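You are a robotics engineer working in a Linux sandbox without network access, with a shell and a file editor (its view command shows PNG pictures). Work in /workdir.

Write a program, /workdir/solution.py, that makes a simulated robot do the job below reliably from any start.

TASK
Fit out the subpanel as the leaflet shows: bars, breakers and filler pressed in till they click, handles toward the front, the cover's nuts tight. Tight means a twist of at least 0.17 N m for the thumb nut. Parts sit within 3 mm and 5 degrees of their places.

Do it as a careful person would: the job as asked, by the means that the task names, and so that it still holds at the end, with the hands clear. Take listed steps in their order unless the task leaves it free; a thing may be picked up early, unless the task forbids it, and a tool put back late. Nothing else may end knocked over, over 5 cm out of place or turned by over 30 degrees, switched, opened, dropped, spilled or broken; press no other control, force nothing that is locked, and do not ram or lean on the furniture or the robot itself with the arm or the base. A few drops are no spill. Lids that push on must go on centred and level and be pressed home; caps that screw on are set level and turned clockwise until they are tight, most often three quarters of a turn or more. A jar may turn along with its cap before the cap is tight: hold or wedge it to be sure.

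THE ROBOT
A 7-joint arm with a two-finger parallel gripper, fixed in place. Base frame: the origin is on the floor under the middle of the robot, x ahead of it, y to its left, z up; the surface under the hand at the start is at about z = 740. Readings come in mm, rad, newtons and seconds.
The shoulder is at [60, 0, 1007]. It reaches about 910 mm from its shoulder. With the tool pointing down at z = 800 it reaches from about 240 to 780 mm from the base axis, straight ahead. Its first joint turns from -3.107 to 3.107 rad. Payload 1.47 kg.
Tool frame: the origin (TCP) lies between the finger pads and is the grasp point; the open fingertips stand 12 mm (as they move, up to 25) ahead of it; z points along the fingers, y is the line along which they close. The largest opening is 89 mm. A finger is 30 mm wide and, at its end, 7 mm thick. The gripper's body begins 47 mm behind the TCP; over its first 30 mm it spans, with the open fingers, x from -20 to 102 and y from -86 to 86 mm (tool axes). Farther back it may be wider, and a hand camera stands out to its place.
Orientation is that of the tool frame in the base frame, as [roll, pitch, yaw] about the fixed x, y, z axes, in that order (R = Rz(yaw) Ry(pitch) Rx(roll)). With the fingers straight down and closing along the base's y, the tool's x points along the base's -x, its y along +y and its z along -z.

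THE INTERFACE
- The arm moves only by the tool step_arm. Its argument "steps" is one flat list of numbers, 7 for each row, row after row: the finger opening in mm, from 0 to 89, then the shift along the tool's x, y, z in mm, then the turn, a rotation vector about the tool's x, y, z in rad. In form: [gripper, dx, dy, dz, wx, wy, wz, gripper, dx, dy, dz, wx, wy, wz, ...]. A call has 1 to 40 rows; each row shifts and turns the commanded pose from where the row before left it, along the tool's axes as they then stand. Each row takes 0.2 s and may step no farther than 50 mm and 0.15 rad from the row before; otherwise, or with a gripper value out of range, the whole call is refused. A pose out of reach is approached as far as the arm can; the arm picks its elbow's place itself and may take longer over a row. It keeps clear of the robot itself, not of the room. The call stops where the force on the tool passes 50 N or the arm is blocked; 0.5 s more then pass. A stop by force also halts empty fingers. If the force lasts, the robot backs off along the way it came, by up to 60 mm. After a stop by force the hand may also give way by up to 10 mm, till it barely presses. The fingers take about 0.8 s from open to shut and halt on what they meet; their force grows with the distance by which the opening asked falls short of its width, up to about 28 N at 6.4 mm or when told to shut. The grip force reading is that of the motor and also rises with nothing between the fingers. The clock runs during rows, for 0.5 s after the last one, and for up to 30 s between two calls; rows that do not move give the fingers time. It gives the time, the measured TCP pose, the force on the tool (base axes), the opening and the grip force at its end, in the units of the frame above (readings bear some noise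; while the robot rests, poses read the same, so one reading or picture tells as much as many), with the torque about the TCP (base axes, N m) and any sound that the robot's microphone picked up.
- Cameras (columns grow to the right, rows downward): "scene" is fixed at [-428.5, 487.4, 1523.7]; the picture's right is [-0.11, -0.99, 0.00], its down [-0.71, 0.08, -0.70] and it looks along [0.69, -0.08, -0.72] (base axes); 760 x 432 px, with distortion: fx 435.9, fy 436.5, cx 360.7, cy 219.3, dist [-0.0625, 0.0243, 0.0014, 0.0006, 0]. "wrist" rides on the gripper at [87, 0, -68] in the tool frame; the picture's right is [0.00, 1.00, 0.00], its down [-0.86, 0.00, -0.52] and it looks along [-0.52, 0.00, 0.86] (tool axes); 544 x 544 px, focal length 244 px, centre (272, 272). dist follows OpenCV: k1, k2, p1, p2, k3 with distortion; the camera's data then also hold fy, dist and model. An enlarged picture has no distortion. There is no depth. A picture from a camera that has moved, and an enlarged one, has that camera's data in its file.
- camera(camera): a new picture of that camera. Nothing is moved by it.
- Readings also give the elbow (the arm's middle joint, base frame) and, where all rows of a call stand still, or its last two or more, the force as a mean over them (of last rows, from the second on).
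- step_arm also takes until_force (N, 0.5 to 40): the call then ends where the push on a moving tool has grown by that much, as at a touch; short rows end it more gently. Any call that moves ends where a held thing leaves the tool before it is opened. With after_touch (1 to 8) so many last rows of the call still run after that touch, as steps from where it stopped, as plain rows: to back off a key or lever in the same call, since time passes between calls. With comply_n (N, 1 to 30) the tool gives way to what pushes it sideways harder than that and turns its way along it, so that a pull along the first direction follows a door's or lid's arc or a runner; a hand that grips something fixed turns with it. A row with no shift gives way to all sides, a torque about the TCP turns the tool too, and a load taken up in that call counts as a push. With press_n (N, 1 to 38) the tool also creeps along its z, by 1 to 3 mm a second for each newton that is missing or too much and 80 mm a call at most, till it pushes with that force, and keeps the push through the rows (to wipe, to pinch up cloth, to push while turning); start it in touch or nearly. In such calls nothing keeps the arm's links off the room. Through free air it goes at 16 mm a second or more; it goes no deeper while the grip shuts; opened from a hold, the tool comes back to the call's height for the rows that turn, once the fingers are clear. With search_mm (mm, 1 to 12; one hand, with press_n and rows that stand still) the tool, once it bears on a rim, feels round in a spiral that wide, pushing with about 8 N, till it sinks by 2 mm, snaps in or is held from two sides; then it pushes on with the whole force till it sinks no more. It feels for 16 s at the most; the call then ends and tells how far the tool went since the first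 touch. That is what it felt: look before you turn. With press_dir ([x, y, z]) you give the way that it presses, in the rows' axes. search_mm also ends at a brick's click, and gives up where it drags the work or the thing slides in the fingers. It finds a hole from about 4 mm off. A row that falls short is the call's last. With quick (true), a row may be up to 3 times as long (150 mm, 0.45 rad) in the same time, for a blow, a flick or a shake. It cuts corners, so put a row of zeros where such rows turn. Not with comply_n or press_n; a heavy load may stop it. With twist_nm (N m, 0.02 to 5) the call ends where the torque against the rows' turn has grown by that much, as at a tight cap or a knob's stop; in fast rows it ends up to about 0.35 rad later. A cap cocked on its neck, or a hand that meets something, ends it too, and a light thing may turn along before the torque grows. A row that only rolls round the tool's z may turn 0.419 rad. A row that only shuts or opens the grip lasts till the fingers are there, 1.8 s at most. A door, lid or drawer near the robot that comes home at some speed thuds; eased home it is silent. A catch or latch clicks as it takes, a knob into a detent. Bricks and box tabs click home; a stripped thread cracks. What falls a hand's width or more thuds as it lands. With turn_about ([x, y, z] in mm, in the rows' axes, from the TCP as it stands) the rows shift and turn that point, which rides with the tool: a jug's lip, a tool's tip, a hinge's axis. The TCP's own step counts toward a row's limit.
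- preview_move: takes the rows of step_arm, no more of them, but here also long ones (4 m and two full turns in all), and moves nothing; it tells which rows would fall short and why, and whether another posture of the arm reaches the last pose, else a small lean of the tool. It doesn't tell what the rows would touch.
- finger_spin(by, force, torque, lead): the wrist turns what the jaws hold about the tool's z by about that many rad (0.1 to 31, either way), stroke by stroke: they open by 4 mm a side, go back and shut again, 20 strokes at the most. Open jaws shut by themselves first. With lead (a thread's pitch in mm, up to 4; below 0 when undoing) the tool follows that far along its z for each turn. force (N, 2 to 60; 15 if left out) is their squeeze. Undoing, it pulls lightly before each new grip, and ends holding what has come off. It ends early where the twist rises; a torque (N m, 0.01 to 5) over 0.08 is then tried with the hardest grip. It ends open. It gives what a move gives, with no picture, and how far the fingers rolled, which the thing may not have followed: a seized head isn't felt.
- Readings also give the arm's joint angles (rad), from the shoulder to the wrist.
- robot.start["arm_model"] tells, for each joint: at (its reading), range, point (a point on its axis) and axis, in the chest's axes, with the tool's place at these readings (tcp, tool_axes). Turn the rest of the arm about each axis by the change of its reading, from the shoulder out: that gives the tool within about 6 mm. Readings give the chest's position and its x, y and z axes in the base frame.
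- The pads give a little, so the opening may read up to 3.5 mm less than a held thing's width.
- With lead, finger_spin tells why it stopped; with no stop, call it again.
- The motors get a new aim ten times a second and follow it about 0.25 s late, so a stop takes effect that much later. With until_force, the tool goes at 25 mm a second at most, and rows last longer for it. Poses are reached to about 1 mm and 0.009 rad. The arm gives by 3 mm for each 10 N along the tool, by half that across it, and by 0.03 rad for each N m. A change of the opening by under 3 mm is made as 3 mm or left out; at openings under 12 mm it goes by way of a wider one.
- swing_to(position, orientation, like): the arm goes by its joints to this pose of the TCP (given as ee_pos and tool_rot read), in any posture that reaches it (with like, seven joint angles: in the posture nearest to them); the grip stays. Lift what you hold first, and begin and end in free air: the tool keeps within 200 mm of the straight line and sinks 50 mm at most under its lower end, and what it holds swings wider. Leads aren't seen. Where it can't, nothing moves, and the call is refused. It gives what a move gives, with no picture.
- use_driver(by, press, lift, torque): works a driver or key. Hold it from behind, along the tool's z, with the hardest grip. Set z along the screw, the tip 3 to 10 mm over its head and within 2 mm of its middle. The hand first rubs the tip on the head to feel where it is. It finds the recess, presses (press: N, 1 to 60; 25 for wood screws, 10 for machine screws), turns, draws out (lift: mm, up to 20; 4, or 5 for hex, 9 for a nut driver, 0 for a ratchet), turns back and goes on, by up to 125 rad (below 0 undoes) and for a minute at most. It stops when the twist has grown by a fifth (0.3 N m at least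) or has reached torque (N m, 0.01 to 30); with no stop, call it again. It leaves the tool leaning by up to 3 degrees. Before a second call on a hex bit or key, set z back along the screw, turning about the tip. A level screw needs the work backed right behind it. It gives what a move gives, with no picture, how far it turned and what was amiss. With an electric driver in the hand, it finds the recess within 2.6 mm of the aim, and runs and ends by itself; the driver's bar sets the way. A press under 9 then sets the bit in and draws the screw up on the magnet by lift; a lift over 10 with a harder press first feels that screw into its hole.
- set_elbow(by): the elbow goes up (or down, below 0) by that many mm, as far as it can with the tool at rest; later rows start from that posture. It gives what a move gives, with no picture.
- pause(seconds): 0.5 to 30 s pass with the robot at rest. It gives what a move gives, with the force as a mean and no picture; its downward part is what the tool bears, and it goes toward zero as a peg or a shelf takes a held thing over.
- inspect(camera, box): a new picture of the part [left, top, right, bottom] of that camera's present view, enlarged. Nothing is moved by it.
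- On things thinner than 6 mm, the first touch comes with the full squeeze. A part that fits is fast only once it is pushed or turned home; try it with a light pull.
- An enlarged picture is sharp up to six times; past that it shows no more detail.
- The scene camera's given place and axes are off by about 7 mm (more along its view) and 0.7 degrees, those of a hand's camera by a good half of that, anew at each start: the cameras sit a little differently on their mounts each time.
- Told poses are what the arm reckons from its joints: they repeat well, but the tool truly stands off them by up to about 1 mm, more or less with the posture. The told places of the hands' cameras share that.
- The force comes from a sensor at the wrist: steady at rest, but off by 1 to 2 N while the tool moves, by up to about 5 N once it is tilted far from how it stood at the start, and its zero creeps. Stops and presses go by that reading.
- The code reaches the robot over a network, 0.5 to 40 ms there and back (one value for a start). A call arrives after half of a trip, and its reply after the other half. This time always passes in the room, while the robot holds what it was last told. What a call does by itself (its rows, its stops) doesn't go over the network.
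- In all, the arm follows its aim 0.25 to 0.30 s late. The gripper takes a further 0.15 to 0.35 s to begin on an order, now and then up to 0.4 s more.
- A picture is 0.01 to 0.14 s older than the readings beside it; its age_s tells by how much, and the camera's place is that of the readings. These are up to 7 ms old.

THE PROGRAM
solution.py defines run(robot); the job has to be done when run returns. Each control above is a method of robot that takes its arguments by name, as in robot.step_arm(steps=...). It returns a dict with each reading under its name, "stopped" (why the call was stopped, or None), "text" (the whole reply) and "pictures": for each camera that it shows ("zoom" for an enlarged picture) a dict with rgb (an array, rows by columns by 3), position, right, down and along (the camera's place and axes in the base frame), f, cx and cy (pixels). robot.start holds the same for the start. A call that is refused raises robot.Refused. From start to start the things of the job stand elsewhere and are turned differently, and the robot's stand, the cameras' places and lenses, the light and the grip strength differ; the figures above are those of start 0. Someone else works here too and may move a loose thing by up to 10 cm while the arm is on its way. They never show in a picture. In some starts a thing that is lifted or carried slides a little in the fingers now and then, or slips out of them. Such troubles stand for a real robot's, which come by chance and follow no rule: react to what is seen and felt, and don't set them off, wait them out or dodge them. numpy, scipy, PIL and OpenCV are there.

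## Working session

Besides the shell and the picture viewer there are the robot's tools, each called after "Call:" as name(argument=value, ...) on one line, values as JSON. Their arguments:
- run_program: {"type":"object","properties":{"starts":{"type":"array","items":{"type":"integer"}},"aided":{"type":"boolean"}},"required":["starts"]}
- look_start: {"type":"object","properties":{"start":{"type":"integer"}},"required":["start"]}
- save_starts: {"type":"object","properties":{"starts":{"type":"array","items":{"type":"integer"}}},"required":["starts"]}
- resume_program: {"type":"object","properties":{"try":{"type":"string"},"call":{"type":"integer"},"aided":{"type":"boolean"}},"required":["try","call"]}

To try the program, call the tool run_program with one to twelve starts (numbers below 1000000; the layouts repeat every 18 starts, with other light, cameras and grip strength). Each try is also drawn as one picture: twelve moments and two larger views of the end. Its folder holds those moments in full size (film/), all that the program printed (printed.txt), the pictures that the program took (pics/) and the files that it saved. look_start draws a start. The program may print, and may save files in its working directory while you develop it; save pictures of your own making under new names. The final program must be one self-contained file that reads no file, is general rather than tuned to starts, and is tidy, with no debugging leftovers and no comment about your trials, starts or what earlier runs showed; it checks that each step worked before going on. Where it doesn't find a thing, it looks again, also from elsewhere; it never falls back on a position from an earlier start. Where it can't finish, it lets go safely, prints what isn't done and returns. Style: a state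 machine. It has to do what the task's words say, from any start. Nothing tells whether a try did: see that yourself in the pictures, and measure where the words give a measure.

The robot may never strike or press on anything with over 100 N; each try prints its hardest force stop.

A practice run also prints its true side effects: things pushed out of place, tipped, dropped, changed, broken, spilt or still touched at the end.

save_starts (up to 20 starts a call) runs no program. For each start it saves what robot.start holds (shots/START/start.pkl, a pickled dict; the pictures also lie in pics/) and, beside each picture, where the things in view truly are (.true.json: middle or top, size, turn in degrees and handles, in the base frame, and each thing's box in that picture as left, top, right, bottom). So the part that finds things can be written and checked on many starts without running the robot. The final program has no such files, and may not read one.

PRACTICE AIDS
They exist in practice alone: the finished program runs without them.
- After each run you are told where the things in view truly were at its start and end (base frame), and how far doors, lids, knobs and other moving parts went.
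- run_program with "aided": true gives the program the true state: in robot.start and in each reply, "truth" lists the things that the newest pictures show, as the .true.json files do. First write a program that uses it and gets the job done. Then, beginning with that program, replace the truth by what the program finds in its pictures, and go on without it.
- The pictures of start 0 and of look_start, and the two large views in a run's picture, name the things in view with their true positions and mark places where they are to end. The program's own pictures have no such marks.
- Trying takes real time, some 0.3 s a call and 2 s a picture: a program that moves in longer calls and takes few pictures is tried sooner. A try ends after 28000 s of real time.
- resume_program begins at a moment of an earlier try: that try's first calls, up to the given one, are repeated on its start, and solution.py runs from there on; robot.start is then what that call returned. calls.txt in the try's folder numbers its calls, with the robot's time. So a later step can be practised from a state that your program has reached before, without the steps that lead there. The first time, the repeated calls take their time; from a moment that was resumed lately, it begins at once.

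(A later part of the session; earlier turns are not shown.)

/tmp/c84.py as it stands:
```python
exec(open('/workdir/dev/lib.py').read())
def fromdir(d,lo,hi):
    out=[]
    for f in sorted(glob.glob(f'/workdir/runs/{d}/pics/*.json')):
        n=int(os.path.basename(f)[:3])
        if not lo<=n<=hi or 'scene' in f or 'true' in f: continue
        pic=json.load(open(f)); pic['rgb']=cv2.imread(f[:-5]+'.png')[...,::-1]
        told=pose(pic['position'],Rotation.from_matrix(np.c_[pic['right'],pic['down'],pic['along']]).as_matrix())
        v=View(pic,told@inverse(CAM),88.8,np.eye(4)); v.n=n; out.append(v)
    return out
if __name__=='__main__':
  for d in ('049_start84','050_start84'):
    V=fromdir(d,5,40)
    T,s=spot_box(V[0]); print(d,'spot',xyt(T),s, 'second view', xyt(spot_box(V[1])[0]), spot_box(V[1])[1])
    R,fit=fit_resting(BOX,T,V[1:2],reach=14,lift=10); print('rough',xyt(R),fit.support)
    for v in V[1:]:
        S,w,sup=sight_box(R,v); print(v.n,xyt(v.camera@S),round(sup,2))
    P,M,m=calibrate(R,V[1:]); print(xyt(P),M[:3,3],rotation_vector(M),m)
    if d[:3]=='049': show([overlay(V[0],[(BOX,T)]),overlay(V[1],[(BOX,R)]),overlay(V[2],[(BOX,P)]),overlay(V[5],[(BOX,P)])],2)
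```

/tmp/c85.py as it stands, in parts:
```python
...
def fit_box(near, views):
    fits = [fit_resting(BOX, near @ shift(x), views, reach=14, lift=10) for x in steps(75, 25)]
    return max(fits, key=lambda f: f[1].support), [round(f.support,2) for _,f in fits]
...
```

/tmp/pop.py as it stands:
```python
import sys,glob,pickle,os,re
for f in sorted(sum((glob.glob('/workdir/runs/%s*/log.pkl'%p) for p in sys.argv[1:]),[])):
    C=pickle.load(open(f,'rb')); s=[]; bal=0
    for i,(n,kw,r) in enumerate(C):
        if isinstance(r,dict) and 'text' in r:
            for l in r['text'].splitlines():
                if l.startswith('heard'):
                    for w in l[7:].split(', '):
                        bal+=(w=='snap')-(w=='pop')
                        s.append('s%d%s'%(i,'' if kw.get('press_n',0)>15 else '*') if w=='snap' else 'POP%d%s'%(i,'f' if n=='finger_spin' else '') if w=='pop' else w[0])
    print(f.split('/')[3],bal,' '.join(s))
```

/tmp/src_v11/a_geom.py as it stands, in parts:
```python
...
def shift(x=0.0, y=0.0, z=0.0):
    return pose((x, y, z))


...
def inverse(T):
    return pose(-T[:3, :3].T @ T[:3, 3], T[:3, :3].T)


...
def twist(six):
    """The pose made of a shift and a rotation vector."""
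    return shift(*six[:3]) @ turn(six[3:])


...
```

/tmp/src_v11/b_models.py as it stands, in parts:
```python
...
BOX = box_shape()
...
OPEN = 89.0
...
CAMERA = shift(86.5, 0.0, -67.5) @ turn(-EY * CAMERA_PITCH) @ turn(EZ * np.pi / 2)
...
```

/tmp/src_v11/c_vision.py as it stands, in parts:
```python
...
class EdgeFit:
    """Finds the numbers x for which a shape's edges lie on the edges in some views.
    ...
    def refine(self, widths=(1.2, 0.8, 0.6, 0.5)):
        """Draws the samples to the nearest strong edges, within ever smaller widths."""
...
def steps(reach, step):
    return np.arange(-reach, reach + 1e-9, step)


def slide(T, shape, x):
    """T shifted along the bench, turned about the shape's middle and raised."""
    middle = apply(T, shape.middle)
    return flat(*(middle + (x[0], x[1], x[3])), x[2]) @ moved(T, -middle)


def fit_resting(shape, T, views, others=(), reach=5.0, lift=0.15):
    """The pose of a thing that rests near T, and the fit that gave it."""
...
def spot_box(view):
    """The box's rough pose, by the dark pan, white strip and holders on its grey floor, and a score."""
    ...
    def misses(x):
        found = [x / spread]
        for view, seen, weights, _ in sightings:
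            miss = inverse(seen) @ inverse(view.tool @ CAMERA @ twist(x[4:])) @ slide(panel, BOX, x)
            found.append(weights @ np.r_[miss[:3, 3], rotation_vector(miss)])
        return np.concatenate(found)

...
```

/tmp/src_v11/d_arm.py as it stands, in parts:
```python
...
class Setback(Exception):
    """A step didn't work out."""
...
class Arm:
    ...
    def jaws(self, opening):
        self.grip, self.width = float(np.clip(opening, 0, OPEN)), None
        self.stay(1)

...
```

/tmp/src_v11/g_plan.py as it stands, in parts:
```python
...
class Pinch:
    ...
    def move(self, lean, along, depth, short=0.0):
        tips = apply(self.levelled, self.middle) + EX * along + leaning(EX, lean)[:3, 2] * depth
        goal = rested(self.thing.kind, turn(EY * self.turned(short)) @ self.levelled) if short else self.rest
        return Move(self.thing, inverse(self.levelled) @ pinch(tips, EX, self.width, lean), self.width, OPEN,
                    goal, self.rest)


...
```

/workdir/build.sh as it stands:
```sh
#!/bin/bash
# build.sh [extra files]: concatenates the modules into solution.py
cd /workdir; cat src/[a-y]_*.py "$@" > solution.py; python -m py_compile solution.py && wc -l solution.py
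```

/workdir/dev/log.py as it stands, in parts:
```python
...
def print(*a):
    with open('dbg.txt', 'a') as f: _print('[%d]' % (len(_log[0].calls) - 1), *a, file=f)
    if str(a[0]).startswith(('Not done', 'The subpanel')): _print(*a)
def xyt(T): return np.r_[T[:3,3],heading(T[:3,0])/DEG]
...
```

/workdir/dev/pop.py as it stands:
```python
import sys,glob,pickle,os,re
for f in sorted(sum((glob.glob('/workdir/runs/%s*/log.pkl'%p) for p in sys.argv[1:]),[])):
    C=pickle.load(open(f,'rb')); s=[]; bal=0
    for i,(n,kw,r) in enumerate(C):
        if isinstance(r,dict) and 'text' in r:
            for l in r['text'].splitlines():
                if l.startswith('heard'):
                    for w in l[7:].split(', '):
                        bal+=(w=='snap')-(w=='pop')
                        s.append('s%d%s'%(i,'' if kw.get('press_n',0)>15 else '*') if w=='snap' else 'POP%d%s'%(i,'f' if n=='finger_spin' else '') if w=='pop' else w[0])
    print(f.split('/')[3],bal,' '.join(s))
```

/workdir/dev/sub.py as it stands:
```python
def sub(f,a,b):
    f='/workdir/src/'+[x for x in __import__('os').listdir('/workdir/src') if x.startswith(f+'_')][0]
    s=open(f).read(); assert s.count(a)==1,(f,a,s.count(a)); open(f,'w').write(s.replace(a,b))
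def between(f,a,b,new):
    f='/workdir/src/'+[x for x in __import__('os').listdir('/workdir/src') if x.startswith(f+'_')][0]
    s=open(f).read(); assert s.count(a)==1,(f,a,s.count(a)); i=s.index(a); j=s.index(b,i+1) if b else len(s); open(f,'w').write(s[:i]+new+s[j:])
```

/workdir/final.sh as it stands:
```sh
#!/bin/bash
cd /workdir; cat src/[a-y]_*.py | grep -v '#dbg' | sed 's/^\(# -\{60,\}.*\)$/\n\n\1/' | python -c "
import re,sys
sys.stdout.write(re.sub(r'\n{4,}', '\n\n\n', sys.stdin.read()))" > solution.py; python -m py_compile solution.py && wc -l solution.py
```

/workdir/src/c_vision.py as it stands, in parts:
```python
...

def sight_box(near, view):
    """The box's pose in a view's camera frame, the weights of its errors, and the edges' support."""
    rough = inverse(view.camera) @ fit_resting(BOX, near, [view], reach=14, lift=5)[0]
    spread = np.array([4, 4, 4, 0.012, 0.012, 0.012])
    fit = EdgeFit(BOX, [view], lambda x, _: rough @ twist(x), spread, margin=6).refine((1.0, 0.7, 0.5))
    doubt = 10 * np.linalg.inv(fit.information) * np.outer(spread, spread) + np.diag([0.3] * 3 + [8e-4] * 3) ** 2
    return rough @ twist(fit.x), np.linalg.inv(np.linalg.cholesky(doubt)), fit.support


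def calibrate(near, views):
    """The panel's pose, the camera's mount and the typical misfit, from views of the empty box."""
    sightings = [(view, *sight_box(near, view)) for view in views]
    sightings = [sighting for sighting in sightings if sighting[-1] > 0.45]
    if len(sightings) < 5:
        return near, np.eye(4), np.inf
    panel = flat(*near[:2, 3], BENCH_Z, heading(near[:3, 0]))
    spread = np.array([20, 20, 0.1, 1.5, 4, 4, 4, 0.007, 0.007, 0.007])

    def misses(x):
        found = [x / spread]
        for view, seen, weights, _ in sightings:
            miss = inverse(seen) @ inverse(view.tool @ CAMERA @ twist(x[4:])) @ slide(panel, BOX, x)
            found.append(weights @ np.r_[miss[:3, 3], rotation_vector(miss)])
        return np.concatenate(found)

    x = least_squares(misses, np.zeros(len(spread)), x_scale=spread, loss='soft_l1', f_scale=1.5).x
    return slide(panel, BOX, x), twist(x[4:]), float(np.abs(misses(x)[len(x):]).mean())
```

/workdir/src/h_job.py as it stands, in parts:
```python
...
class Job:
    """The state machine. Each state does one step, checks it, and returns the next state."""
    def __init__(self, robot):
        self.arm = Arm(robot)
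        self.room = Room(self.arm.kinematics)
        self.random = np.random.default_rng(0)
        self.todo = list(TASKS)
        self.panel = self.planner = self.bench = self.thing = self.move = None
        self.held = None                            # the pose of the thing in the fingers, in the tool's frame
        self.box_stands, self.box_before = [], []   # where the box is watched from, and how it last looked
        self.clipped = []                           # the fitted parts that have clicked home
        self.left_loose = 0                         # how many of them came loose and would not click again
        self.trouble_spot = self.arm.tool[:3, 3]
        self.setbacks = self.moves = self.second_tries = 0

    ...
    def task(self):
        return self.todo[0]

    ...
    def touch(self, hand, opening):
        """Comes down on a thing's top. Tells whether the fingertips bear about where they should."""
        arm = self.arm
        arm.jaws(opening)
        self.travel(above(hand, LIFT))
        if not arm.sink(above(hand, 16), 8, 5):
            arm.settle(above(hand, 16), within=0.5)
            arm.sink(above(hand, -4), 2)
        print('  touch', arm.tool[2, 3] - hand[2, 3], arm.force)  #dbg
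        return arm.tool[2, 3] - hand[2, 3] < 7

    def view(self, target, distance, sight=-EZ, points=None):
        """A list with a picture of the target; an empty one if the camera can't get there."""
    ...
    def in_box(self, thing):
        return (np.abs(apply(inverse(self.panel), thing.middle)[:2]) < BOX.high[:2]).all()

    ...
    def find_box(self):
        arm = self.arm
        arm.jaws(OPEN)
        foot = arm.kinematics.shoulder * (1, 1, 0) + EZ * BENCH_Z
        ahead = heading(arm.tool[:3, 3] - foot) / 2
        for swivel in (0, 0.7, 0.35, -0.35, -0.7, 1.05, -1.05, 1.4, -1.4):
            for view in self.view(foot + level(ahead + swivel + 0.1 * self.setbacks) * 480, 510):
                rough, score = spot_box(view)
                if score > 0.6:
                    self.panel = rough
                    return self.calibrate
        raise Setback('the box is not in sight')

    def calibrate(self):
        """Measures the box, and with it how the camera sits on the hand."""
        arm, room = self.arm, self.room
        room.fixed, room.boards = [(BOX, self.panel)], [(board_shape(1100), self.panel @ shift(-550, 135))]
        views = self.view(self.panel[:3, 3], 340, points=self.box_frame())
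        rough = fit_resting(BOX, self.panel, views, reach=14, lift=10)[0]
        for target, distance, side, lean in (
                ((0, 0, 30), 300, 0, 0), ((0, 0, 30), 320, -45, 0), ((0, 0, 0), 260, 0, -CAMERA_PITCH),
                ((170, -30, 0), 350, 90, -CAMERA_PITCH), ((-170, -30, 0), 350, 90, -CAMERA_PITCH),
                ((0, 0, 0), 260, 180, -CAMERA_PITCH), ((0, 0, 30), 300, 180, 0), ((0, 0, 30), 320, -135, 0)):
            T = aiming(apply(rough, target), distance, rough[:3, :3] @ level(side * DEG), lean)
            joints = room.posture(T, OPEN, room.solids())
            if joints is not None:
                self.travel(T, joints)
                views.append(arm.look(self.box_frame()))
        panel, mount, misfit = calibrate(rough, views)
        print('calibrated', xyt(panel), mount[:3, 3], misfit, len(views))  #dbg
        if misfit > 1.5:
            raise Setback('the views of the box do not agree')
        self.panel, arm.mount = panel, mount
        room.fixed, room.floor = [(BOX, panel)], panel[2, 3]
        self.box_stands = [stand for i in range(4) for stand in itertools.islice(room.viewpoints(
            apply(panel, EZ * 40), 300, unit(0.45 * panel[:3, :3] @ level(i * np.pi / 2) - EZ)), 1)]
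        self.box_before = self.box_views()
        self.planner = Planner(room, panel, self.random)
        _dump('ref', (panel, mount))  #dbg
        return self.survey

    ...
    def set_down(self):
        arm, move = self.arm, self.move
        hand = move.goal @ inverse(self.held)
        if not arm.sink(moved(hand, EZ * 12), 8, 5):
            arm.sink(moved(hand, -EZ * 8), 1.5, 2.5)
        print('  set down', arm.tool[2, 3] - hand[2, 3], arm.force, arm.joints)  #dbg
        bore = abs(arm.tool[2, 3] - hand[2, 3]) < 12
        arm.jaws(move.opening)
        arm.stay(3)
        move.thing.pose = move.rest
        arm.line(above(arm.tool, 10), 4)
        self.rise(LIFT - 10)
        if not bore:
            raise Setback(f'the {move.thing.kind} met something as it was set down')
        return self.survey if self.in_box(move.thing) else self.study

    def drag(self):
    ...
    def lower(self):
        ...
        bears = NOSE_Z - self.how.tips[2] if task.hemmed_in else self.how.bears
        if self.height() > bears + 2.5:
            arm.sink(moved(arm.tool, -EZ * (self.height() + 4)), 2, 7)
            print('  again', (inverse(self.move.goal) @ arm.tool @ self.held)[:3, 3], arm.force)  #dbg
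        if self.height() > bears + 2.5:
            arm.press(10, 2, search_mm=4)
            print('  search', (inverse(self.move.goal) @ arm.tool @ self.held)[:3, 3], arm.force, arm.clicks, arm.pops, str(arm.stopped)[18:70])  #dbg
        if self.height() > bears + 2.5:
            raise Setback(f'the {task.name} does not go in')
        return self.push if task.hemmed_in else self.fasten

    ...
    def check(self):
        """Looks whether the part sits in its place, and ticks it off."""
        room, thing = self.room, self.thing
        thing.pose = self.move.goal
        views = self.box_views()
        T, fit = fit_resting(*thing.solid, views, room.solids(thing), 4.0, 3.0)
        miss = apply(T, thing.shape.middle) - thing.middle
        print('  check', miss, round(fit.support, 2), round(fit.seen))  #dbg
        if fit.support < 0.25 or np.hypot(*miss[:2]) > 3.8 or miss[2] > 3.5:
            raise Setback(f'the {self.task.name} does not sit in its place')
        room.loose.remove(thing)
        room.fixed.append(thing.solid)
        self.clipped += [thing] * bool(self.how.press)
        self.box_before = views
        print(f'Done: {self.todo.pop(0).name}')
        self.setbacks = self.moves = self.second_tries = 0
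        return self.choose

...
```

```bash
cd /workdir; python - <<'EOF'
exec(open('dev/sub.py').read())
sub('c','''def sight_box(near, view):''','''def fit_box(near, views):
    """The box's pose near a rough one. Its long edges fit anywhere along it, so several places are tried."""
    fits = [fit_resting(BOX, near @ shift(x), views, reach=14, lift=10) for x in sorted(steps(75, 25), key=abs)]
    return max(fits, key=lambda option: option[1].support)[0]


def sight_box(near, view):''')
sub('c','''    """The panel's pose, the camera's mount and the typical misfit, from views of the empty box."""''',
'''    """The panel's pose and the camera's mount, from views of the empty box, and whether the views bear them out."""''')
sub('c','''        return near, np.eye(4), np.inf
''','''        return near, np.eye(4), False
''')
sub('c','''    return slide(panel, BOX, x), twist(x[4:]), float(np.abs(misses(x)[len(x):]).mean())
''','''    found, mount, misfit = slide(panel, BOX, x), twist(x[4:]), np.abs(misses(x)[len(x):]).mean()
    fit = EdgeFit(BOX, views, lambda x, view: inverse(view.tool @ CAMERA @ mount) @ slide(found, BOX, x),
                  (0.5, 0.5, 0.003, 0.5), margin=6).refine((0.7,))
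    print('  agreement', misfit, fit.support)  #dbg
    return found, mount, misfit < 1.5 and fit.support > 0.63
''')
sub('h','''        rough = fit_resting(BOX, self.panel, views, reach=14, lift=10)[0]
''','''        rough = fit_box(self.panel, views)
''')
sub('h','''        panel, mount, misfit = calibrate(rough, views)
        print('calibrated', xyt(panel), mount[:3, 3], misfit, len(views))  #dbg
        if misfit > 1.5:
''','''        panel, mount, agreed = calibrate(rough, views)
        print('calibrated', xyt(panel), mount[:3, 3], agreed, len(views))  #dbg
        if not agreed:
''')
sub('h','''        arm = self.arm
        arm.jaws(OPEN)
        foot = ''','''        arm = self.arm
        self.planner, self.box_in_doubt = None, False
        arm.jaws(OPEN)
        foot = ''')
sub('h','if score > 0.6:','if score > 0.52:')
sub('h','''        self.clipped = []       ''','''        self.box_in_doubt = False                   # the first part would not go in where the box was measured
        self.clipped = []       ''')
sub('h','''        return self.survey if self.in_box(move.thing) else self.study
''','''        if self.in_box(move.thing):
            return self.survey
        return self.find_box if self.box_in_doubt else self.study
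''')
sub('h','''            raise Setback(f'the {task.name} does not go in')''','''            self.box_in_doubt = not self.clipped
            raise Setback(f'the {task.name} does not go in')''')
sub('h','''        self.box_before = views
        print''','''        self.box_before, self.box_in_doubt = views, False
        print''')
EOF
cat > /tmp/inj.py <<'EOF'

_calibrate = calibrate; _n = []
def calibrate(near, views):
    P, M, ok = _calibrate(near, views); _n.append(1)
    return (P @ shift(-27) if len(_n) == 1 else P), M, ok
_init = Job.__init__
def _short(self, robot):
    _init(self, robot)
    check = self.check
    def stop():
        check()
        return self.finish if len(self.todo) <= 10 else self.choose
    self.check = stop
Job.__init__ = _short
EOF
./build.sh dev/log.py /tmp/inj.py
cat > /tmp/c87.py <<'EOF'
exec(open('/tmp/c84.py').read().split("if __name__")[0])
for d in ('049_start84','050_start84'):
    V=fromdir(d,8,40); T,s=spot_box(V[0])
    for near_ in (T, T@shift(50), T@shift(-45)):
        t=time.time(); R=fit_box(near_,V[1:2]); P,M,ok=calibrate(R,V[1:]); print(d,xyt(near_),xyt(P),ok,round(time.time()-t,1))
    for dx in (-92,-27,27):
        print(' wrong',dx,calibrate(P@shift(dx),V[1:])[2])
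EOF
python /tmp/c87.py
```

```text
2500 solution.py
  agreement 0.584902420451021 0.8080926925181899
049_start84 [481.736  26.384 740.    -92.   ] [481.016   1.051 739.96  -89.945] True 1.9
  agreement 0.584902420451021 0.8080926925181899
049_start84 [479.991 -23.585 740.    -92.   ] [481.016   1.051 739.96  -89.945] True 2.1
  agreement 0.5842862789111904 0.8080744874794812
049_start84 [483.307  71.357 740.    -92.   ] [481.016   1.051 739.96  -89.945] True 2.2
 wrong -92 False
  agreement 3.09861288667922 0.43384840545256603
 wrong -27 False
  agreement 3.1983031741640042 0.40644417646940384
 wrong 27 False
  agreement 0.5646842133041212 0.8088124506152534
050_start84 [481.237  26.682 740.    -92.   ] [480.999   1.041 740.26  -89.974] True 1.9
  agreement 0.5646842133041212 0.8088124506152534
050_start84 [479.492 -23.287 740.    -92.   ] [480.999   1.041 740.26  -89.974] True 1.9
  agreement 0.5647877253197572 0.8088369030924314
050_start84 [482.808  71.655 740.    -92.   ] [480.999   1.041 740.262 -89.974] True 1.9
 wrong -92 False
  agreement 1.3906289118006294 0.5128533605992857
 wrong -27 False
  agreement 3.243511440314001 0.5238672213047232
 wrong 27 False
```

Call:
run_program(starts=[84])

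```text
start 84: the program ran to its end; ended at 566 s after 403 calls; force stops 0; side effects: none; picture: runs/051_start84/film.png
truly, at the start (base frame, mm): panel cover middle [464.0, 307.0, 769.0], turned 9.0 degrees; terminal bar middle [343.0, 96.0, 745.0], turned -85.0 degrees; terminal bar middle [292.0, -15.0, 745.0], turned -37.0 degrees; double breaker middle [548.0, -400.0, 774.0], turned -104.0 degrees; arc fault breaker middle [408.0, -221.0, 774.0], turned -51.0 degrees; single breaker middle [526.0, -313.0, 774.0], turned -104.0 degrees; ground fault breaker middle [425.0, -400.0, 774.0], turned -86.0 degrees; single breaker middle [365.0, -312.0, 774.0], turned -99.0 degrees; arc fault breaker middle [520.0, -244.0, 774.0], turned -81.0 degrees; filler plate middle [279.0, -382.0, 750.0], turned -159.0 degrees; thumb nut middle [289.0, -103.0, 747.0], turned -101.0 degrees; thumb nut middle [322.0, -187.0, 747.0], turned -113.0 degrees
truly, at the end (base frame, mm): panel cover middle [464.0, 307.0, 769.0], turned 9.0 degrees; terminal bar middle [420.0, -55.0, 771.0], turned 90.0 degrees; terminal bar middle [420.0, 55.0, 771.0], turned 90.0 degrees; double breaker middle [548.0, -400.0, 774.0], turned -104.0 degrees; arc fault breaker middle [408.0, -221.0, 774.0], turned -51.0 degrees; single breaker middle [526.0, -313.0, 774.0], turned -104.0 degrees; ground fault breaker middle [425.0, -400.0, 774.0], turned -86.0 degrees; single breaker middle [365.0, -312.0, 774.0], turned -99.0 degrees; arc fault breaker middle [520.0, -244.0, 774.0], turned -81.0 degrees; filler plate middle [279.0, -382.0, 750.0], turned -159.0 degrees; thumb nut middle [289.0, -103.0, 747.0], turned -101.0 degrees; thumb nut middle [322.0, -187.0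, 747.0], turned -113.0 degrees; subpanel leaflet middle [786.0, 130.0, 873.0], turned -102.0 degrees
Not done: double breaker in slot 1-2, arc fault breaker in slot 3, arc fault breaker in slot 7, single breaker in slot 4, ground fault breaker in slot 5, single breaker in slot 6, cover, left thumb nut, right thumb nut, filler in slot 8
cpu 34 calls 404 pics 81
```

```bash
cd /workdir; grep -E "calibrated|agreement|Setback|Done" runs/051_start84/dbg.txt | cut -c1-150; cp -r src /tmp/src_v12; ./build.sh dev/log.py
```

```text
[34]   agreement 0.5999050615571804 0.7982614528338347
[34] calibrated [480.04  27.12 740.34 -89.93] [-3.47 -0.37 -0.64] True 9
[160] Setback in lower: the left terminal bar does not go in
[204]   agreement 0.4925095595363007 0.8023674172220395
[204] calibrated [480.02   0.21 740.22 -89.95] [-3.2  -0.38 -0.53] True 9
[295] Done: left terminal bar
[403] Done: right terminal bar
2486 solution.py
```

Call:
run_program(starts=[90,91,92,93,94,95,96,97])

```text
start 90: the program ran to its end; ended at 1400 s after 966 calls; force stops 0; side effects: none; picture: runs/052_start90/film.png
truly, at the start (base frame, mm): panel cover middle [74.0, 633.0, 769.0], turned -135.0 degrees; terminal bar middle [148.0, 359.0, 745.0], turned -155.0 degrees; terminal bar middle [234.0, 305.0, 745.0], turned -97.0 degrees; double breaker middle [624.0, 235.0, 765.0], turned 19.0 degrees; arc fault breaker middle [368.0, 241.0, 774.0], turned -63.0 degrees; single breaker middle [558.0, 291.0, 774.0], turned -34.0 degrees; ground fault breaker middle [522.0, 158.0, 774.0], turned -51.0 degrees; single breaker middle [429.0, 201.0, 774.0], turned -23.0 degrees; arc fault breaker middle [523.0, 390.0, 774.0], turned -58.0 degrees; filler plate middle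 [547.0, 104.0, 750.0], turned 153.0 degrees; thumb nut middle [292.0, 180.0, 747.0], turned 8.0 degrees; thumb nut middle [409.0, 114.0, 747.0], turned -67.0 degrees
truly, at the end (base frame, mm): panel cover middle [304.0, 446.0, 821.0], turned -45.0 degrees; double breaker middle [269.0, 518.0, 796.0], turned -45.0 degrees; arc fault breaker middle [296.0, 491.0, 796.0], turned -45.0 degrees; single breaker middle [349.0, 437.0, 796.0], turned -45.0 degrees; ground fault breaker middle [331.0, 455.0, 796.0], turned -45.0 degrees; single breaker middle [313.0, 473.0, 796.0], turned -45.0 degrees; arc fault breaker middle [367.0, 419.0, 796.0], turned -45.0 degrees; filler plate middle [386.0, 401.0, 817.0], turned 135.0 degrees; thumb nut middle [210.0, 525.0, 819.0], turned 31.0 degrees; thumb nut middle [384.0, 351.0, 819.0], turned -89.0 degrees; subpanel leaflet middle [370.0, 777.0, 873.0], turned -44.0 degrees
The subpanel is fitted out.
cpu 36 calls 967 pics 136

start 91: the program ran to its end; ended at 1391 s after 941 calls; force stops 0; side effects: none; picture: runs/052_start91/film.png
truly, at the start (base frame, mm): panel cover middle [450.0, 295.0, 769.0], turned 180.0 degrees; terminal bar middle [297.0, 58.0, 745.0], turned 139.0 degrees; terminal bar middle [301.0, -91.0, 745.0], turned -19.0 degrees; double breaker middle [578.0, -372.0, 774.0], turned -68.0 degrees; arc fault breaker middle [392.0, -185.0, 774.0], turned -93.0 degrees; single breaker middle [462.0, -241.0, 774.0], turned -93.0 degrees; ground fault breaker middle [307.0, -377.0, 752.0], turned -45.0 degrees; single breaker middle [448.0, -318.0, 774.0], turned -90.0 degrees; arc fault breaker middle [581.0, -220.0, 752.0], turned -121.0 degrees; filler plate middle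 [474.0, -453.0, 750.0], turned -29.0 degrees; thumb nut middle [279.0, -208.0, 747.0], turned -79.0 degrees; thumb nut middle [288.0, -149.0, 747.0], turned -155.0 degrees
truly, at the end (base frame, mm): panel cover middle [481.0, 0.0, 821.0], turned -90.0 degrees; double breaker middle [506.0, 77.0, 796.0], turned -90.0 degrees; arc fault breaker middle [506.0, 38.0, 796.0], turned -90.0 degrees; single breaker middle [506.0, 13.0, 796.0], turned -90.0 degrees; ground fault breaker middle [506.0, -13.0, 796.0], turned -90.0 degrees; single breaker middle [506.0, -38.0, 796.0], turned -90.0 degrees; arc fault breaker middle [506.0, -64.0, 796.0], turned -90.0 degrees; filler plate middle [507.0, -90.0, 817.0], turned 90.0 degrees; thumb nut middle [470.0, -123.0, 819.0], turned -96.0 degrees; thumb nut middle [470.0, 123.0, 819.0], turned -98.0 degrees; subpanel leaflet middle [737.0, 148.0, 873.0], turned -97.0 degrees
The subpanel is fitted out.
cpu 34 calls 942 pics 135

start 92: the program ran to its end; ended at 1414 s after 981 calls; force stops 0; side effects: none; picture: runs/052_start92/film.png
truly, at the start (base frame, mm): panel cover middle [110.0, 598.0, 769.0], turned -135.0 degrees; terminal bar middle [134.0, 394.0, 745.0], turned 135.0 degrees; terminal bar middle [315.0, 200.0, 745.0], turned 33.0 degrees; double breaker middle [653.0, 177.0, 774.0], turned -25.0 degrees; arc fault breaker middle [430.0, 191.0, 774.0], turned -46.0 degrees; single breaker middle [570.0, 233.0, 752.0], turned 9.0 degrees; ground fault breaker middle [585.0, 88.0, 774.0], turned -54.0 degrees; single breaker middle [506.0, 166.0, 774.0], turned -45.0 degrees; arc fault breaker middle [545.0, 359.0, 774.0], turned -10.0 degrees; filler plate middle [501.0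, 67.0, 750.0], turned -132.0 degrees; thumb nut middle [267.0, 250.0, 747.0], turned -26.0 degrees; thumb nut middle [382.0, 73.0, 747.0], turned -33.0 degrees; subpanel leaflet middle [433.0, 710.0, 873.0], turned -48.0 degrees
truly, at the end (base frame, mm): panel cover middle [340.0, 410.0, 821.0], turned -45.0 degrees; double breaker middle [304.0, 482.0, 796.0], turned -45.0 degrees; arc fault breaker middle [331.0, 455.0, 796.0], turned -45.0 degrees; single breaker middle [385.0, 402.0, 796.0], turned -45.0 degrees; ground fault breaker middle [367.0, 420.0, 796.0], turned -45.0 degrees; single breaker middle [349.0, 437.0, 796.0], turned -45.0 degrees; arc fault breaker middle [403.0, 384.0, 796.0], turned -45.0 degrees; filler plate middle [422.0, 364.0, 817.0], turned -45.0 degrees; thumb nut middle [245.0, 490.0, 819.0], turned -26.0 degrees; thumb nut middle [419.0, 316.0, 819.0], turned -19.0 degrees; subpanel leaflet middle [433.0, 710.0, 873.0], turned -48.0 degrees
The subpanel is fitted out.
cpu 34 calls 982 pics 135

start 93: the program ran to its end; ended at 1648 s after 1119 calls; force stops 0; side effects: none; picture: runs/052_start93/film.png
truly, at the start (base frame, mm): panel cover middle [180.0, 527.0, 769.0], turned -135.0 degrees; terminal bar middle [241.0, 273.0, 745.0], turned -98.0 degrees; terminal bar middle [320.0, 207.0, 745.0], turned -84.0 degrees; double breaker middle [756.0, 148.0, 774.0], turned -48.0 degrees; arc fault breaker middle [490.0, 150.0, 774.0], turned -56.0 degrees; single breaker middle [680.0, 192.0, 752.0], turned 147.0 degrees; ground fault breaker middle [641.0, 15.0, 752.0], turned -147.0 degrees; single breaker middle [562.0, 83.0, 774.0], turned -48.0 degrees; arc fault breaker middle [586.0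, 223.0, 774.0], turned -53.0 degrees; filler plate middle [518.0, -27.0, 750.0], turned -178.0 degrees; thumb nut middle [405.0, 55.0, 747.0], turned -59.0 degrees; thumb nut middle [542.0, 127.0, 747.0], turned -50.0 degrees
truly, at the end (base frame, mm): panel cover middle [410.0, 339.0, 821.0], turned -45.0 degrees; double breaker middle [375.0, 412.0, 796.0], turned -45.0 degrees; arc fault breaker middle [402.0, 385.0, 796.0], turned -45.0 degrees; single breaker middle [455.0, 331.0, 796.0], turned -45.0 degrees; ground fault breaker middle [437.0, 349.0, 796.0], turned -45.0 degrees; single breaker middle [420.0, 367.0, 796.0], turned -45.0 degrees; arc fault breaker middle [473.0, 313.0, 796.0], turned -45.0 degrees; filler plate middle [492.0, 295.0, 817.0], turned -45.0 degrees; thumb nut middle [316.0, 419.0, 819.0], turned -61.0 degrees; thumb nut middle [490.0, 245.0, 819.0], turned -70.0 degrees; subpanel leaflet middle [521.0, 635.0, 873.0], turned -40.0 degrees
The subpanel is fitted out.
cpu 73 calls 1120 pics 165

start 94: the program ran to its end; ended at 1476 s after 1016 calls; force stops 0; side effects: none; picture: runs/052_start94/film.png
truly, at the start (base frame, mm): panel cover middle [145.0, 704.0, 769.0], turned -135.0 degrees; terminal bar middle [155.0, 447.0, 749.0], turned -50.0 degrees; terminal bar middle [302.0, 376.0, 749.0], turned -58.0 degrees; double breaker middle [699.0, 260.0, 774.0], turned -60.0 degrees; arc fault breaker middle [441.0, 304.0, 774.0], turned -62.0 degrees; single breaker middle [675.0, 389.0, 752.0], turned 46.0 degrees; ground fault breaker middle [590.0, 223.0, 774.0], turned -45.0 degrees; single breaker middle [553.0, 290.0, 752.0], turned 22.0 degrees; arc fault breaker middle [580.0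, 429.0, 774.0], turned -54.0 degrees; filler plate middle [641.0, 186.0, 750.0], turned -57.0 degrees; thumb nut middle [360.0, 236.0, 747.0], turned -102.0 degrees; thumb nut middle [473.0, 242.0, 747.0], turned -28.0 degrees
truly, at the end (base frame, mm): panel cover middle [375.0, 516.0, 821.0], turned -45.0 degrees; double breaker middle [339.0, 588.0, 796.0], turned -45.0 degrees; arc fault breaker middle [366.0, 562.0, 796.0], turned -45.0 degrees; single breaker middle [420.0, 508.0, 796.0], turned -45.0 degrees; ground fault breaker middle [402.0, 526.0, 796.0], turned -45.0 degrees; single breaker middle [384.0, 544.0, 796.0], turned -45.0 degrees; arc fault breaker middle [438.0, 490.0, 796.0], turned -45.0 degrees; filler plate middle [457.0, 471.0, 817.0], turned -45.0 degrees; thumb nut middle [281.0, 596.0, 819.0], turned -106.0 degrees; thumb nut middle [455.0, 422.0, 819.0], turned -56.0 degrees; subpanel leaflet middle [459.0, 844.0, 873.0], turned -52.0 degrees
The subpanel is fitted out.
cpu 34 calls 1017 pics 142

start 95: the program ran to its end; ended at 1394 s after 946 calls; force stops 0; side effects: none; picture: runs/052_start95/film.png
truly, at the start (base frame, mm): panel cover middle [180.0, 527.0, 769.0], turned -135.0 degrees; terminal bar middle [255.0, 231.0, 749.0], turned -35.0 degrees; terminal bar middle [358.0, 162.0, 745.0], turned -23.0 degrees; double breaker middle [713.0, 118.0, 774.0], turned -43.0 degrees; arc fault breaker middle [502.0, 139.0, 774.0], turned -74.0 degrees; single breaker middle [594.0, 251.0, 774.0], turned -43.0 degrees; ground fault breaker middle [656.0, 46.0, 752.0], turned 159.0 degrees; single breaker middle [564.0, 93.0, 774.0], turned -23.0 degrees; arc fault breaker middle [600.0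, 188.0, 774.0], turned -49.0 degrees; filler plate middle [602.0, -47.0, 750.0], turned 56.0 degrees; thumb nut middle [426.0, 116.0, 747.0], turned -50.0 degrees; thumb nut middle [473.0, 48.0, 747.0], turned -18.0 degrees
truly, at the end (base frame, mm): panel cover middle [410.0, 340.0, 821.0], turned -45.0 degrees; double breaker middle [375.0, 412.0, 796.0], turned -45.0 degrees; arc fault breaker middle [402.0, 385.0, 796.0], turned -45.0 degrees; single breaker middle [455.0, 331.0, 796.0], turned -45.0 degrees; ground fault breaker middle [437.0, 349.0, 796.0], turned -45.0 degrees; single breaker middle [420.0, 367.0, 796.0], turned -45.0 degrees; arc fault breaker middle [473.0, 313.0, 796.0], turned -45.0 degrees; filler plate middle [492.0, 295.0, 817.0], turned 135.0 degrees; thumb nut middle [316.0, 419.0, 819.0], turned 34.0 degrees; thumb nut middle [490.0, 245.0, 819.0], turned -48.0 degrees; subpanel leaflet middle [478.0, 670.0, 873.0], turned -39.0 degrees
The subpanel is fitted out.
cpu 30 calls 947 pics 129

start 96: the program ran to its end; ended at 1477 s after 1007 calls; force stops 0; side effects: none; picture: runs/052_start96/film.png
truly, at the start (base frame, mm): panel cover middle [251.0, 598.0, 769.0], turned -135.0 degrees; terminal bar middle [313.0, 332.0, 749.0], turned -34.0 degrees; terminal bar middle [453.0, 199.0, 745.0], turned 13.0 degrees; double breaker middle [825.0, 217.0, 765.0], turned 120.0 degrees; arc fault breaker middle [607.0, 223.0, 774.0], turned -24.0 degrees; single breaker middle [772.0, 269.0, 774.0], turned -54.0 degrees; ground fault breaker middle [746.0, 146.0, 774.0], turned -24.0 degrees; single breaker middle [707.0, 183.0, 774.0], turned -48.0 degrees; arc fault breaker middle [699.0,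 341.0, 774.0], turned -59.0 degrees; filler plate middle [688.0, 89.0, 750.0], turned 30.0 degrees; thumb nut middle [505.0, 151.0, 747.0], turned -30.0 degrees; thumb nut middle [591.0, 133.0, 747.0], turned -71.0 degrees
truly, at the end (base frame, mm): panel cover middle [480.0, 411.0, 821.0], turned -45.0 degrees; double breaker middle [445.0, 482.0, 796.0], turned -45.0 degrees; arc fault breaker middle [472.0, 455.0, 796.0], turned -45.0 degrees; single breaker middle [526.0, 402.0, 796.0], turned -45.0 degrees; ground fault breaker middle [508.0, 420.0, 796.0], turned -45.0 degrees; single breaker middle [490.0, 437.0, 796.0], turned -45.0 degrees; arc fault breaker middle [544.0, 384.0, 796.0], turned -45.0 degrees; filler plate middle [562.0, 366.0, 817.0], turned 135.0 degrees; thumb nut middle [387.0, 490.0, 819.0], turned -48.0 degrees; thumb nut middle [561.0, 316.0, 819.0], turned -61.0 degrees; subpanel leaflet middle [539.0, 732.0, 873.0], turned -55.0 degrees
The subpanel is fitted out.
cpu 54 calls 1008 pics 139

start 97: the program ran to its end; ended at 1473 s after 999 calls; force stops 0; side effects: none; picture: runs/052_start97/film.png
truly, at the start (base frame, mm): panel cover middle [191.0, 584.0, 769.0], turned 34.0 degrees; terminal bar middle [271.0, 284.0, 745.0], turned -100.0 degrees; terminal bar middle [405.0, 185.0, 749.0], turned -53.0 degrees; double breaker middle [735.0, 44.0, 765.0], turned -149.0 degrees; arc fault breaker middle [558.0, 177.0, 774.0], turned -56.0 degrees; single breaker middle [705.0, 222.0, 774.0], turned -53.0 degrees; ground fault breaker middle [620.0, 13.0, 774.0], turned -64.0 degrees; single breaker middle [634.0, 155.0, 774.0], turned -18.0 degrees; arc fault breaker middle [640.0, 285.0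, 774.0], turned -67.0 degrees; filler plate middle [355.0, 254.0, 750.0], turned 128.0 degrees; thumb nut middle [453.0, 130.0, 747.0], turned -33.0 degrees; thumb nut middle [497.0, 108.0, 747.0], turned -14.0 degrees
truly, at the end (base frame, mm): panel cover middle [445.0, 375.0, 821.0], turned -45.0 degrees; double breaker middle [410.0, 447.0, 796.0], turned -45.0 degrees; arc fault breaker middle [437.0, 420.0, 796.0], turned -45.0 degrees; single breaker middle [491.0, 366.0, 796.0], turned -45.0 degrees; ground fault breaker middle [473.0, 384.0, 796.0], turned -45.0 degrees; single breaker middle [455.0, 402.0, 796.0], turned -45.0 degrees; arc fault breaker middle [509.0, 348.0, 796.0], turned -45.0 degrees; filler plate middle [527.0, 329.0, 817.0], turned 135.0 degrees; thumb nut middle [351.0, 455.0, 819.0], turned 10.0 degrees; thumb nut middle [525.0, 281.0, 819.0], turned -3.0 degrees; subpanel leaflet middle [553.0, 690.0, 873.0], turned -36.0 degrees
The subpanel is fitted out.
cpu 37 calls 1000 pics 145
```

```bash
cd /workdir; python dev/pop.py 052 | cut -c1-90; grep -E "agreement|Setback" runs/052_start*/dbg.txt | sed 's/runs.052_//;s/.dbg.txt//' | cut -c1-110; grep -h tighten runs/052_start*/dbg.txt | awk '{printf "%s ",$4}'; echo; ./final.sh; awk 'length>120' solution.py; grep -c "dbg\|_dump" solution.py; md5sum solution.py; cp solution.py /tmp/final_v12.py
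```

```text
052_start90 9 s158 s255 s341 s386 s441 s493 s552 s611 s949
052_start91 9 s151 s226 s268 POP324 s325 s325 s402 s458 s545 s614 s924
052_start92 9 s152 s248 s303 s362 s413 s467 s519 s613 s964
052_start93 9 s141 s242 s342 s397 s458 s513 s684 s772 s1102
052_start94 9 s137 s188 s244 s300 s352 s438 s490 s579 t s999
052_start95 9 s98 s195 s247 s301 s348 s409 s500 s564 s929
052_start96 9 s108 s183 s292 s348 s426 s483 s566 s650 s990
052_start97 9 s99 s179 s274 s324 s378 s482 s537 s596 s982
start90:[34]   agreement 0.6031312869471774 0.8067178469269701
start91:[31]   agreement 0.689958351874659 0.7935788716056462
start92:[31]   agreement 0.5813672869143893 0.780922942465827
start93:[34]   agreement 0.4528996210625821 0.8184159357147947
start93:[278] Setback in take: the fingers did not close on the thing as they should
start93:[577] Setback in carry: the thing slipped out of the fingers
start94:[34]   agreement 0.5582669508968038 0.7525354963602986
start94:[613] Setback in carry: the thing slipped out of the fingers
start95:[31]   agreement 0.6173655863629741 0.7797209664203343
start96:[34]   agreement 0.4932733608855328 0.7859826454410468
start97:[31]   agreement 0.6381541337776075 0.790998961645573
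start97:[413] Setback in carry: the thing slipped out of the fingers
0.27 0.27 0.27 0.27 0.25 0.27 0.29 0.27 0.27 0.3 0.28 0.3 0.28 0.29 0.28 0.29 
2410 solution.py
0
0e6600664c27f50601451e53f161e386  solution.py
```

Call:
run_program(starts=[98,99,100,101,102])

```text
start 98: the program ran to its end; ended at 1552 s after 1055 calls; force stops 0; side effects: none; picture: runs/053_start98/film.png
truly, at the start (base frame, mm): panel cover middle [145.0, 633.0, 769.0], turned -135.0 degrees; terminal bar middle [211.0, 360.0, 745.0], turned -58.0 degrees; terminal bar middle [290.0, 295.0, 745.0], turned 40.0 degrees; double breaker middle [709.0, 263.0, 774.0], turned -28.0 degrees; arc fault breaker middle [485.0, 248.0, 774.0], turned -42.0 degrees; single breaker middle [650.0, 328.0, 774.0], turned -61.0 degrees; ground fault breaker middle [620.0, 170.0, 774.0], turned -77.0 degrees; single breaker middle [573.0, 223.0, 774.0], turned -52.0 degrees; arc fault breaker middle [541.0, 342.0, 752.0], turned -12.0 degrees; filler plate middle [722.0, 95.0, 750.0], turned -15.0 degrees; thumb nut middle [305.0, 244.0, 747.0], turned -79.0 degrees; thumb nut middle [470.0, 139.0, 747.0], turned -31.0 degrees; subpanel leaflet middle [436.0, 749.0, 873.0], turned -41.0 degrees
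truly, at the end (base frame, mm): panel cover middle [374.0, 446.0, 821.0], turned -45.0 degrees; double breaker middle [339.0, 518.0, 796.0], turned -45.0 degrees; arc fault breaker middle [366.0, 491.0, 796.0], turned -45.0 degrees; single breaker middle [420.0, 437.0, 796.0], turned -45.0 degrees; ground fault breaker middle [402.0, 455.0, 796.0], turned -45.0 degrees; single breaker middle [384.0, 473.0, 796.0], turned -45.0 degrees; arc fault breaker middle [438.0, 419.0, 796.0], turned -45.0 degrees; filler plate middle [456.0, 401.0, 817.0], turned -45.0 degrees; thumb nut middle [281.0, 525.0, 819.0], turned 4.0 degrees; thumb nut middle [455.0, 351.0, 819.0], turned -26.0 degrees; subpanel leaflet middle [436.0, 749.0, 873.0], turned -41.0 degrees
Done: left terminal bar
Done: right terminal bar
Done: double breaker in slot 1-2
Setback in lift: the thing slipped out of the fingers
Done: arc fault breaker in slot 3
Setback in set_down: the thing slipped out of the fingers
Done: arc fault breaker in slot 7
Done: single breaker in slot 4
Done: ground fault breaker in slot 5
Done: single breaker in slot 6
Done: cover
Done: left thumb nut
Done: right thumb nut
Done: filler in slot 8
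The subpanel is fitted out.

start 99: the program ran to its end; ended at 1578 s after 1085 calls; force stops 0; side effects: none; picture: runs/053_start99/film.png
truly, at the start (base frame, mm): panel cover middle [617.0, 410.0, 769.0], turned 12.0 degrees; terminal bar middle [445.0, 208.0, 745.0], turned 45.0 degrees; terminal bar middle [472.0, 56.0, 745.0], turned -87.0 degrees; double breaker middle [729.0, -232.0, 774.0], turned -98.0 degrees; arc fault breaker middle [594.0, -55.0, 774.0], turned -88.0 degrees; single breaker middle [748.0, -140.0, 774.0], turned -92.0 degrees; ground fault breaker middle [579.0, -249.0, 774.0], turned -64.0 degrees; single breaker middle [610.0, -130.0, 774.0], turned -59.0 degrees; arc fault breaker middle [745.0, -49.0, 774.0], turned -106.0 degrees; filler plate middle [445.0, -176.0, 750.0], turned -14.0 degrees; thumb nut middle [464.0, -27.0, 747.0], turned -73.0 degrees; thumb nut middle [532.0, -177.0, 747.0], turned -155.0 degrees
truly, at the end (base frame, mm): panel cover middle [630.0, 149.0, 821.0], turned -90.0 degrees; double breaker middle [656.0, 226.0, 796.0], turned -90.0 degrees; arc fault breaker middle [656.0, 188.0, 796.0], turned -90.0 degrees; single breaker middle [656.0, 112.0, 796.0], turned -90.0 degrees; ground fault breaker middle [656.0, 138.0, 796.0], turned -90.0 degrees; single breaker middle [656.0, 163.0, 796.0], turned -90.0 degrees; arc fault breaker middle [656.0, 87.0, 796.0], turned -90.0 degrees; filler plate middle [656.0, 60.0, 817.0], turned 90.0 degrees; thumb nut middle [620.0, 273.0, 819.0], turned 10.0 degrees; thumb nut middle [620.0, 27.0, 819.0], turned 179.0 degrees; subpanel leaflet middle [921.0, 251.0, 873.0], turned -93.0 degrees
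Done: left terminal bar
Setback in carry: the thing slipped out of the fingers
Done: right terminal bar
Done: double breaker in slot 1-2
Setback in lift: the thing slipped out of the fingers
Done: arc fault breaker in slot 3
Done: arc fault breaker in slot 7
Done: single breaker in slot 4
Done: ground fault breaker in slot 5
Done: single breaker in slot 6
Done: cover
Done: left thumb nut
Done: right thumb nut
Done: filler in slot 8
The subpanel is fitted out.

start 100: the program ran to its end; ended at 1431 s after 992 calls; force stops 0; side effects: none; picture: runs/053_start100/film.png
truly, at the start (base frame, mm): panel cover middle [82.0, 605.0, 769.0], turned 115.0 degrees; terminal bar middle [188.0, 325.0, 745.0], turned -113.0 degrees; terminal bar middle [231.0, 232.0, 749.0], turned -65.0 degrees; double breaker middle [698.0, 142.0, 765.0], turned 94.0 degrees; arc fault breaker middle [455.0, 220.0, 774.0], turned -58.0 degrees; single breaker middle [606.0, 212.0, 752.0], turned -25.0 degrees; ground fault breaker middle [573.0, 98.0, 774.0], turned -23.0 degrees; single breaker middle [500.0, 132.0, 774.0], turned -74.0 degrees; arc fault breaker middle [527.0, 299.0, 774.0], turned -60.0 degrees; filler plate middle [505.0, -7.0, 750.0], turned 73.0 degrees; thumb nut middle [340.0, 152.0, 747.0], turned -53.0 degrees; thumb nut middle [404.0, 165.0, 747.0], turned -33.0 degrees; subpanel leaflet middle [445.0, 682.0, 873.0], turned -41.0 degrees
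truly, at the end (base frame, mm): panel cover middle [340.0, 410.0, 821.0], turned -45.0 degrees; double breaker middle [304.0, 482.0, 796.0], turned -45.0 degrees; arc fault breaker middle [331.0, 455.0, 796.0], turned -45.0 degrees; single breaker middle [385.0, 402.0, 796.0], turned -45.0 degrees; ground fault breaker middle [367.0, 420.0, 796.0], turned -45.0 degrees; single breaker middle [349.0, 437.0, 796.0], turned -45.0 degrees; arc fault breaker middle [403.0, 384.0, 796.0], turned -45.0 degrees; filler plate middle [422.0, 365.0, 817.0], turned 135.0 degrees; thumb nut middle [245.0, 490.0, 819.0], turned -28.0 degrees; thumb nut middle [419.0, 316.0, 819.0], turned -18.0 degrees; subpanel leaflet middle [445.0, 682.0, 873.0], turned -41.0 degrees
Done: left terminal bar
Done: right terminal bar
Setback in take: the hand met something on its way to the double breaker
Done: double breaker in slot 1-2
Done: arc fault breaker in slot 3
Done: arc fault breaker in slot 7
Done: single breaker in slot 4
Done: ground fault breaker in slot 5
Done: single breaker in slot 6
Done: cover
Done: left thumb nut
Done: right thumb nut
Done: filler in slot 8
The subpanel is fitted out.

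start 101: the program ran to its end; ended at 1447 s after 983 calls; force stops 0; side effects: none; picture: runs/053_start101/film.png
truly, at the start (base frame, mm): panel cover middle [145.0, 704.0, 769.0], turned -135.0 degrees; terminal bar middle [191.0, 468.0, 745.0], turned -127.0 degrees; terminal bar middle [324.0, 313.0, 745.0], turned -113.0 degrees; double breaker middle [704.0, 311.0, 774.0], turned -45.0 degrees; arc fault breaker middle [509.0, 319.0, 774.0], turned -20.0 degrees; single breaker middle [625.0, 351.0, 774.0], turned -58.0 degrees; ground fault breaker middle [485.0, 150.0, 774.0], turned -50.0 degrees; single breaker middle [546.0, 230.0, 774.0], turned -80.0 degrees; arc fault breaker middle [577.0, 386.0, 774.0], turned -60.0 degrees; filler plate middle [389.0, 215.0, 750.0], turned 63.0 degrees; thumb nut middle [437.0, 279.0, 747.0], turned -57.0 degrees; thumb nut middle [449.0, 222.0, 747.0], turned -49.0 degrees
truly, at the end (base frame, mm): panel cover middle [375.0, 516.0, 821.0], turned -45.0 degrees; double breaker middle [339.0, 589.0, 796.0], turned -45.0 degrees; arc fault breaker middle [366.0, 562.0, 796.0], turned -45.0 degrees; single breaker middle [420.0, 508.0, 796.0], turned -45.0 degrees; ground fault breaker middle [402.0, 526.0, 796.0], turned -45.0 degrees; single breaker middle [384.0, 544.0, 796.0], turned -46.0 degrees; arc fault breaker middle [438.0, 490.0, 796.0], turned -45.0 degrees; filler plate middle [457.0, 472.0, 817.0], turned 135.0 degrees; thumb nut middle [455.0, 422.0, 819.0], turned 15.0 degrees; thumb nut middle [281.0, 596.0, 819.0], turned -46.0 degrees; subpanel leaflet middle [527.0, 818.0, 873.0], turned -54.0 degrees
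Done: left terminal bar
Done: right terminal bar
Done: double breaker in slot 1-2
Done: arc fault breaker in slot 3
Done: arc fault breaker in slot 7
Done: single breaker in slot 4
Done: ground fault breaker in slot 5
Done: single breaker in slot 6
Done: cover
Done: left thumb nut
Done: right thumb nut
Done: filler in slot 8
The subpanel is fitted out.

start 102: the program ran to its end; ended at 1494 s after 1003 calls; force stops 0; side effects: none; picture: runs/053_start102/film.png
truly, at the start (base frame, mm): panel cover middle [464.0, 307.0, 769.0], turned 9.0 degrees; terminal bar middle [343.0, 96.0, 745.0], turned -85.0 degrees; terminal bar middle [292.0, -15.0, 745.0], turned -37.0 degrees; double breaker middle [548.0, -399.0, 774.0], turned -104.0 degrees; arc fault breaker middle [408.0, -221.0, 774.0], turned -51.0 degrees; single breaker middle [526.0, -313.0, 774.0], turned -104.0 degrees; ground fault breaker middle [425.0, -400.0, 774.0], turned -86.0 degrees; single breaker middle [365.0, -312.0, 774.0], turned -99.0 degrees; arc fault breaker middle [520.0, -244.0, 774.0], turned -81.0 degrees; filler plate middle [279.0, -382.0, 750.0], turned -159.0 degrees; thumb nut middle [289.0, -103.0, 747.0], turned -101.0 degrees; thumb nut middle [322.0, -187.0, 747.0], turned -113.0 degrees
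truly, at the end (base frame, mm): panel cover middle [480.0, 0.0, 821.0], turned -90.0 degrees; double breaker middle [506.0, 76.0, 796.0], turned -90.0 degrees; arc fault breaker middle [506.0, 38.0, 796.0], turned -90.0 degrees; single breaker middle [506.0, -38.0, 796.0], turned -90.0 degrees; ground fault breaker middle [506.0, -13.0, 796.0], turned -90.0 degrees; single breaker middle [506.0, 13.0, 796.0], turned -90.0 degrees; arc fault breaker middle [506.0, -63.0, 796.0], turned -90.0 degrees; filler plate middle [507.0, -89.0, 817.0], turned -89.0 degrees; thumb nut middle [470.0, 123.0, 819.0], turned 172.0 degrees; thumb nut middle [470.0, -123.0, 819.0], turned -99.0 degrees; subpanel leaflet middle [786.0, 130.0, 873.0], turned -102.0 degrees
Done: left terminal bar
Done: right terminal bar
Done: double breaker in slot 1-2
Done: arc fault breaker in slot 3
Done: arc fault breaker in slot 7
Done: single breaker in slot 4
Done: ground fault breaker in slot 5
Done: single breaker in slot 6
Done: cover
Done: left thumb nut
Done: right thumb nut
Done: filler in slot 8
The subpanel is fitted out.
```

```bash
cd /workdir; md5sum solution.py /tmp/final_v12.py
```

```text
0e6600664c27f50601451e53f161e386  solution.py
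0e6600664c27f50601451e53f161e386  /tmp/final_v12.py
```

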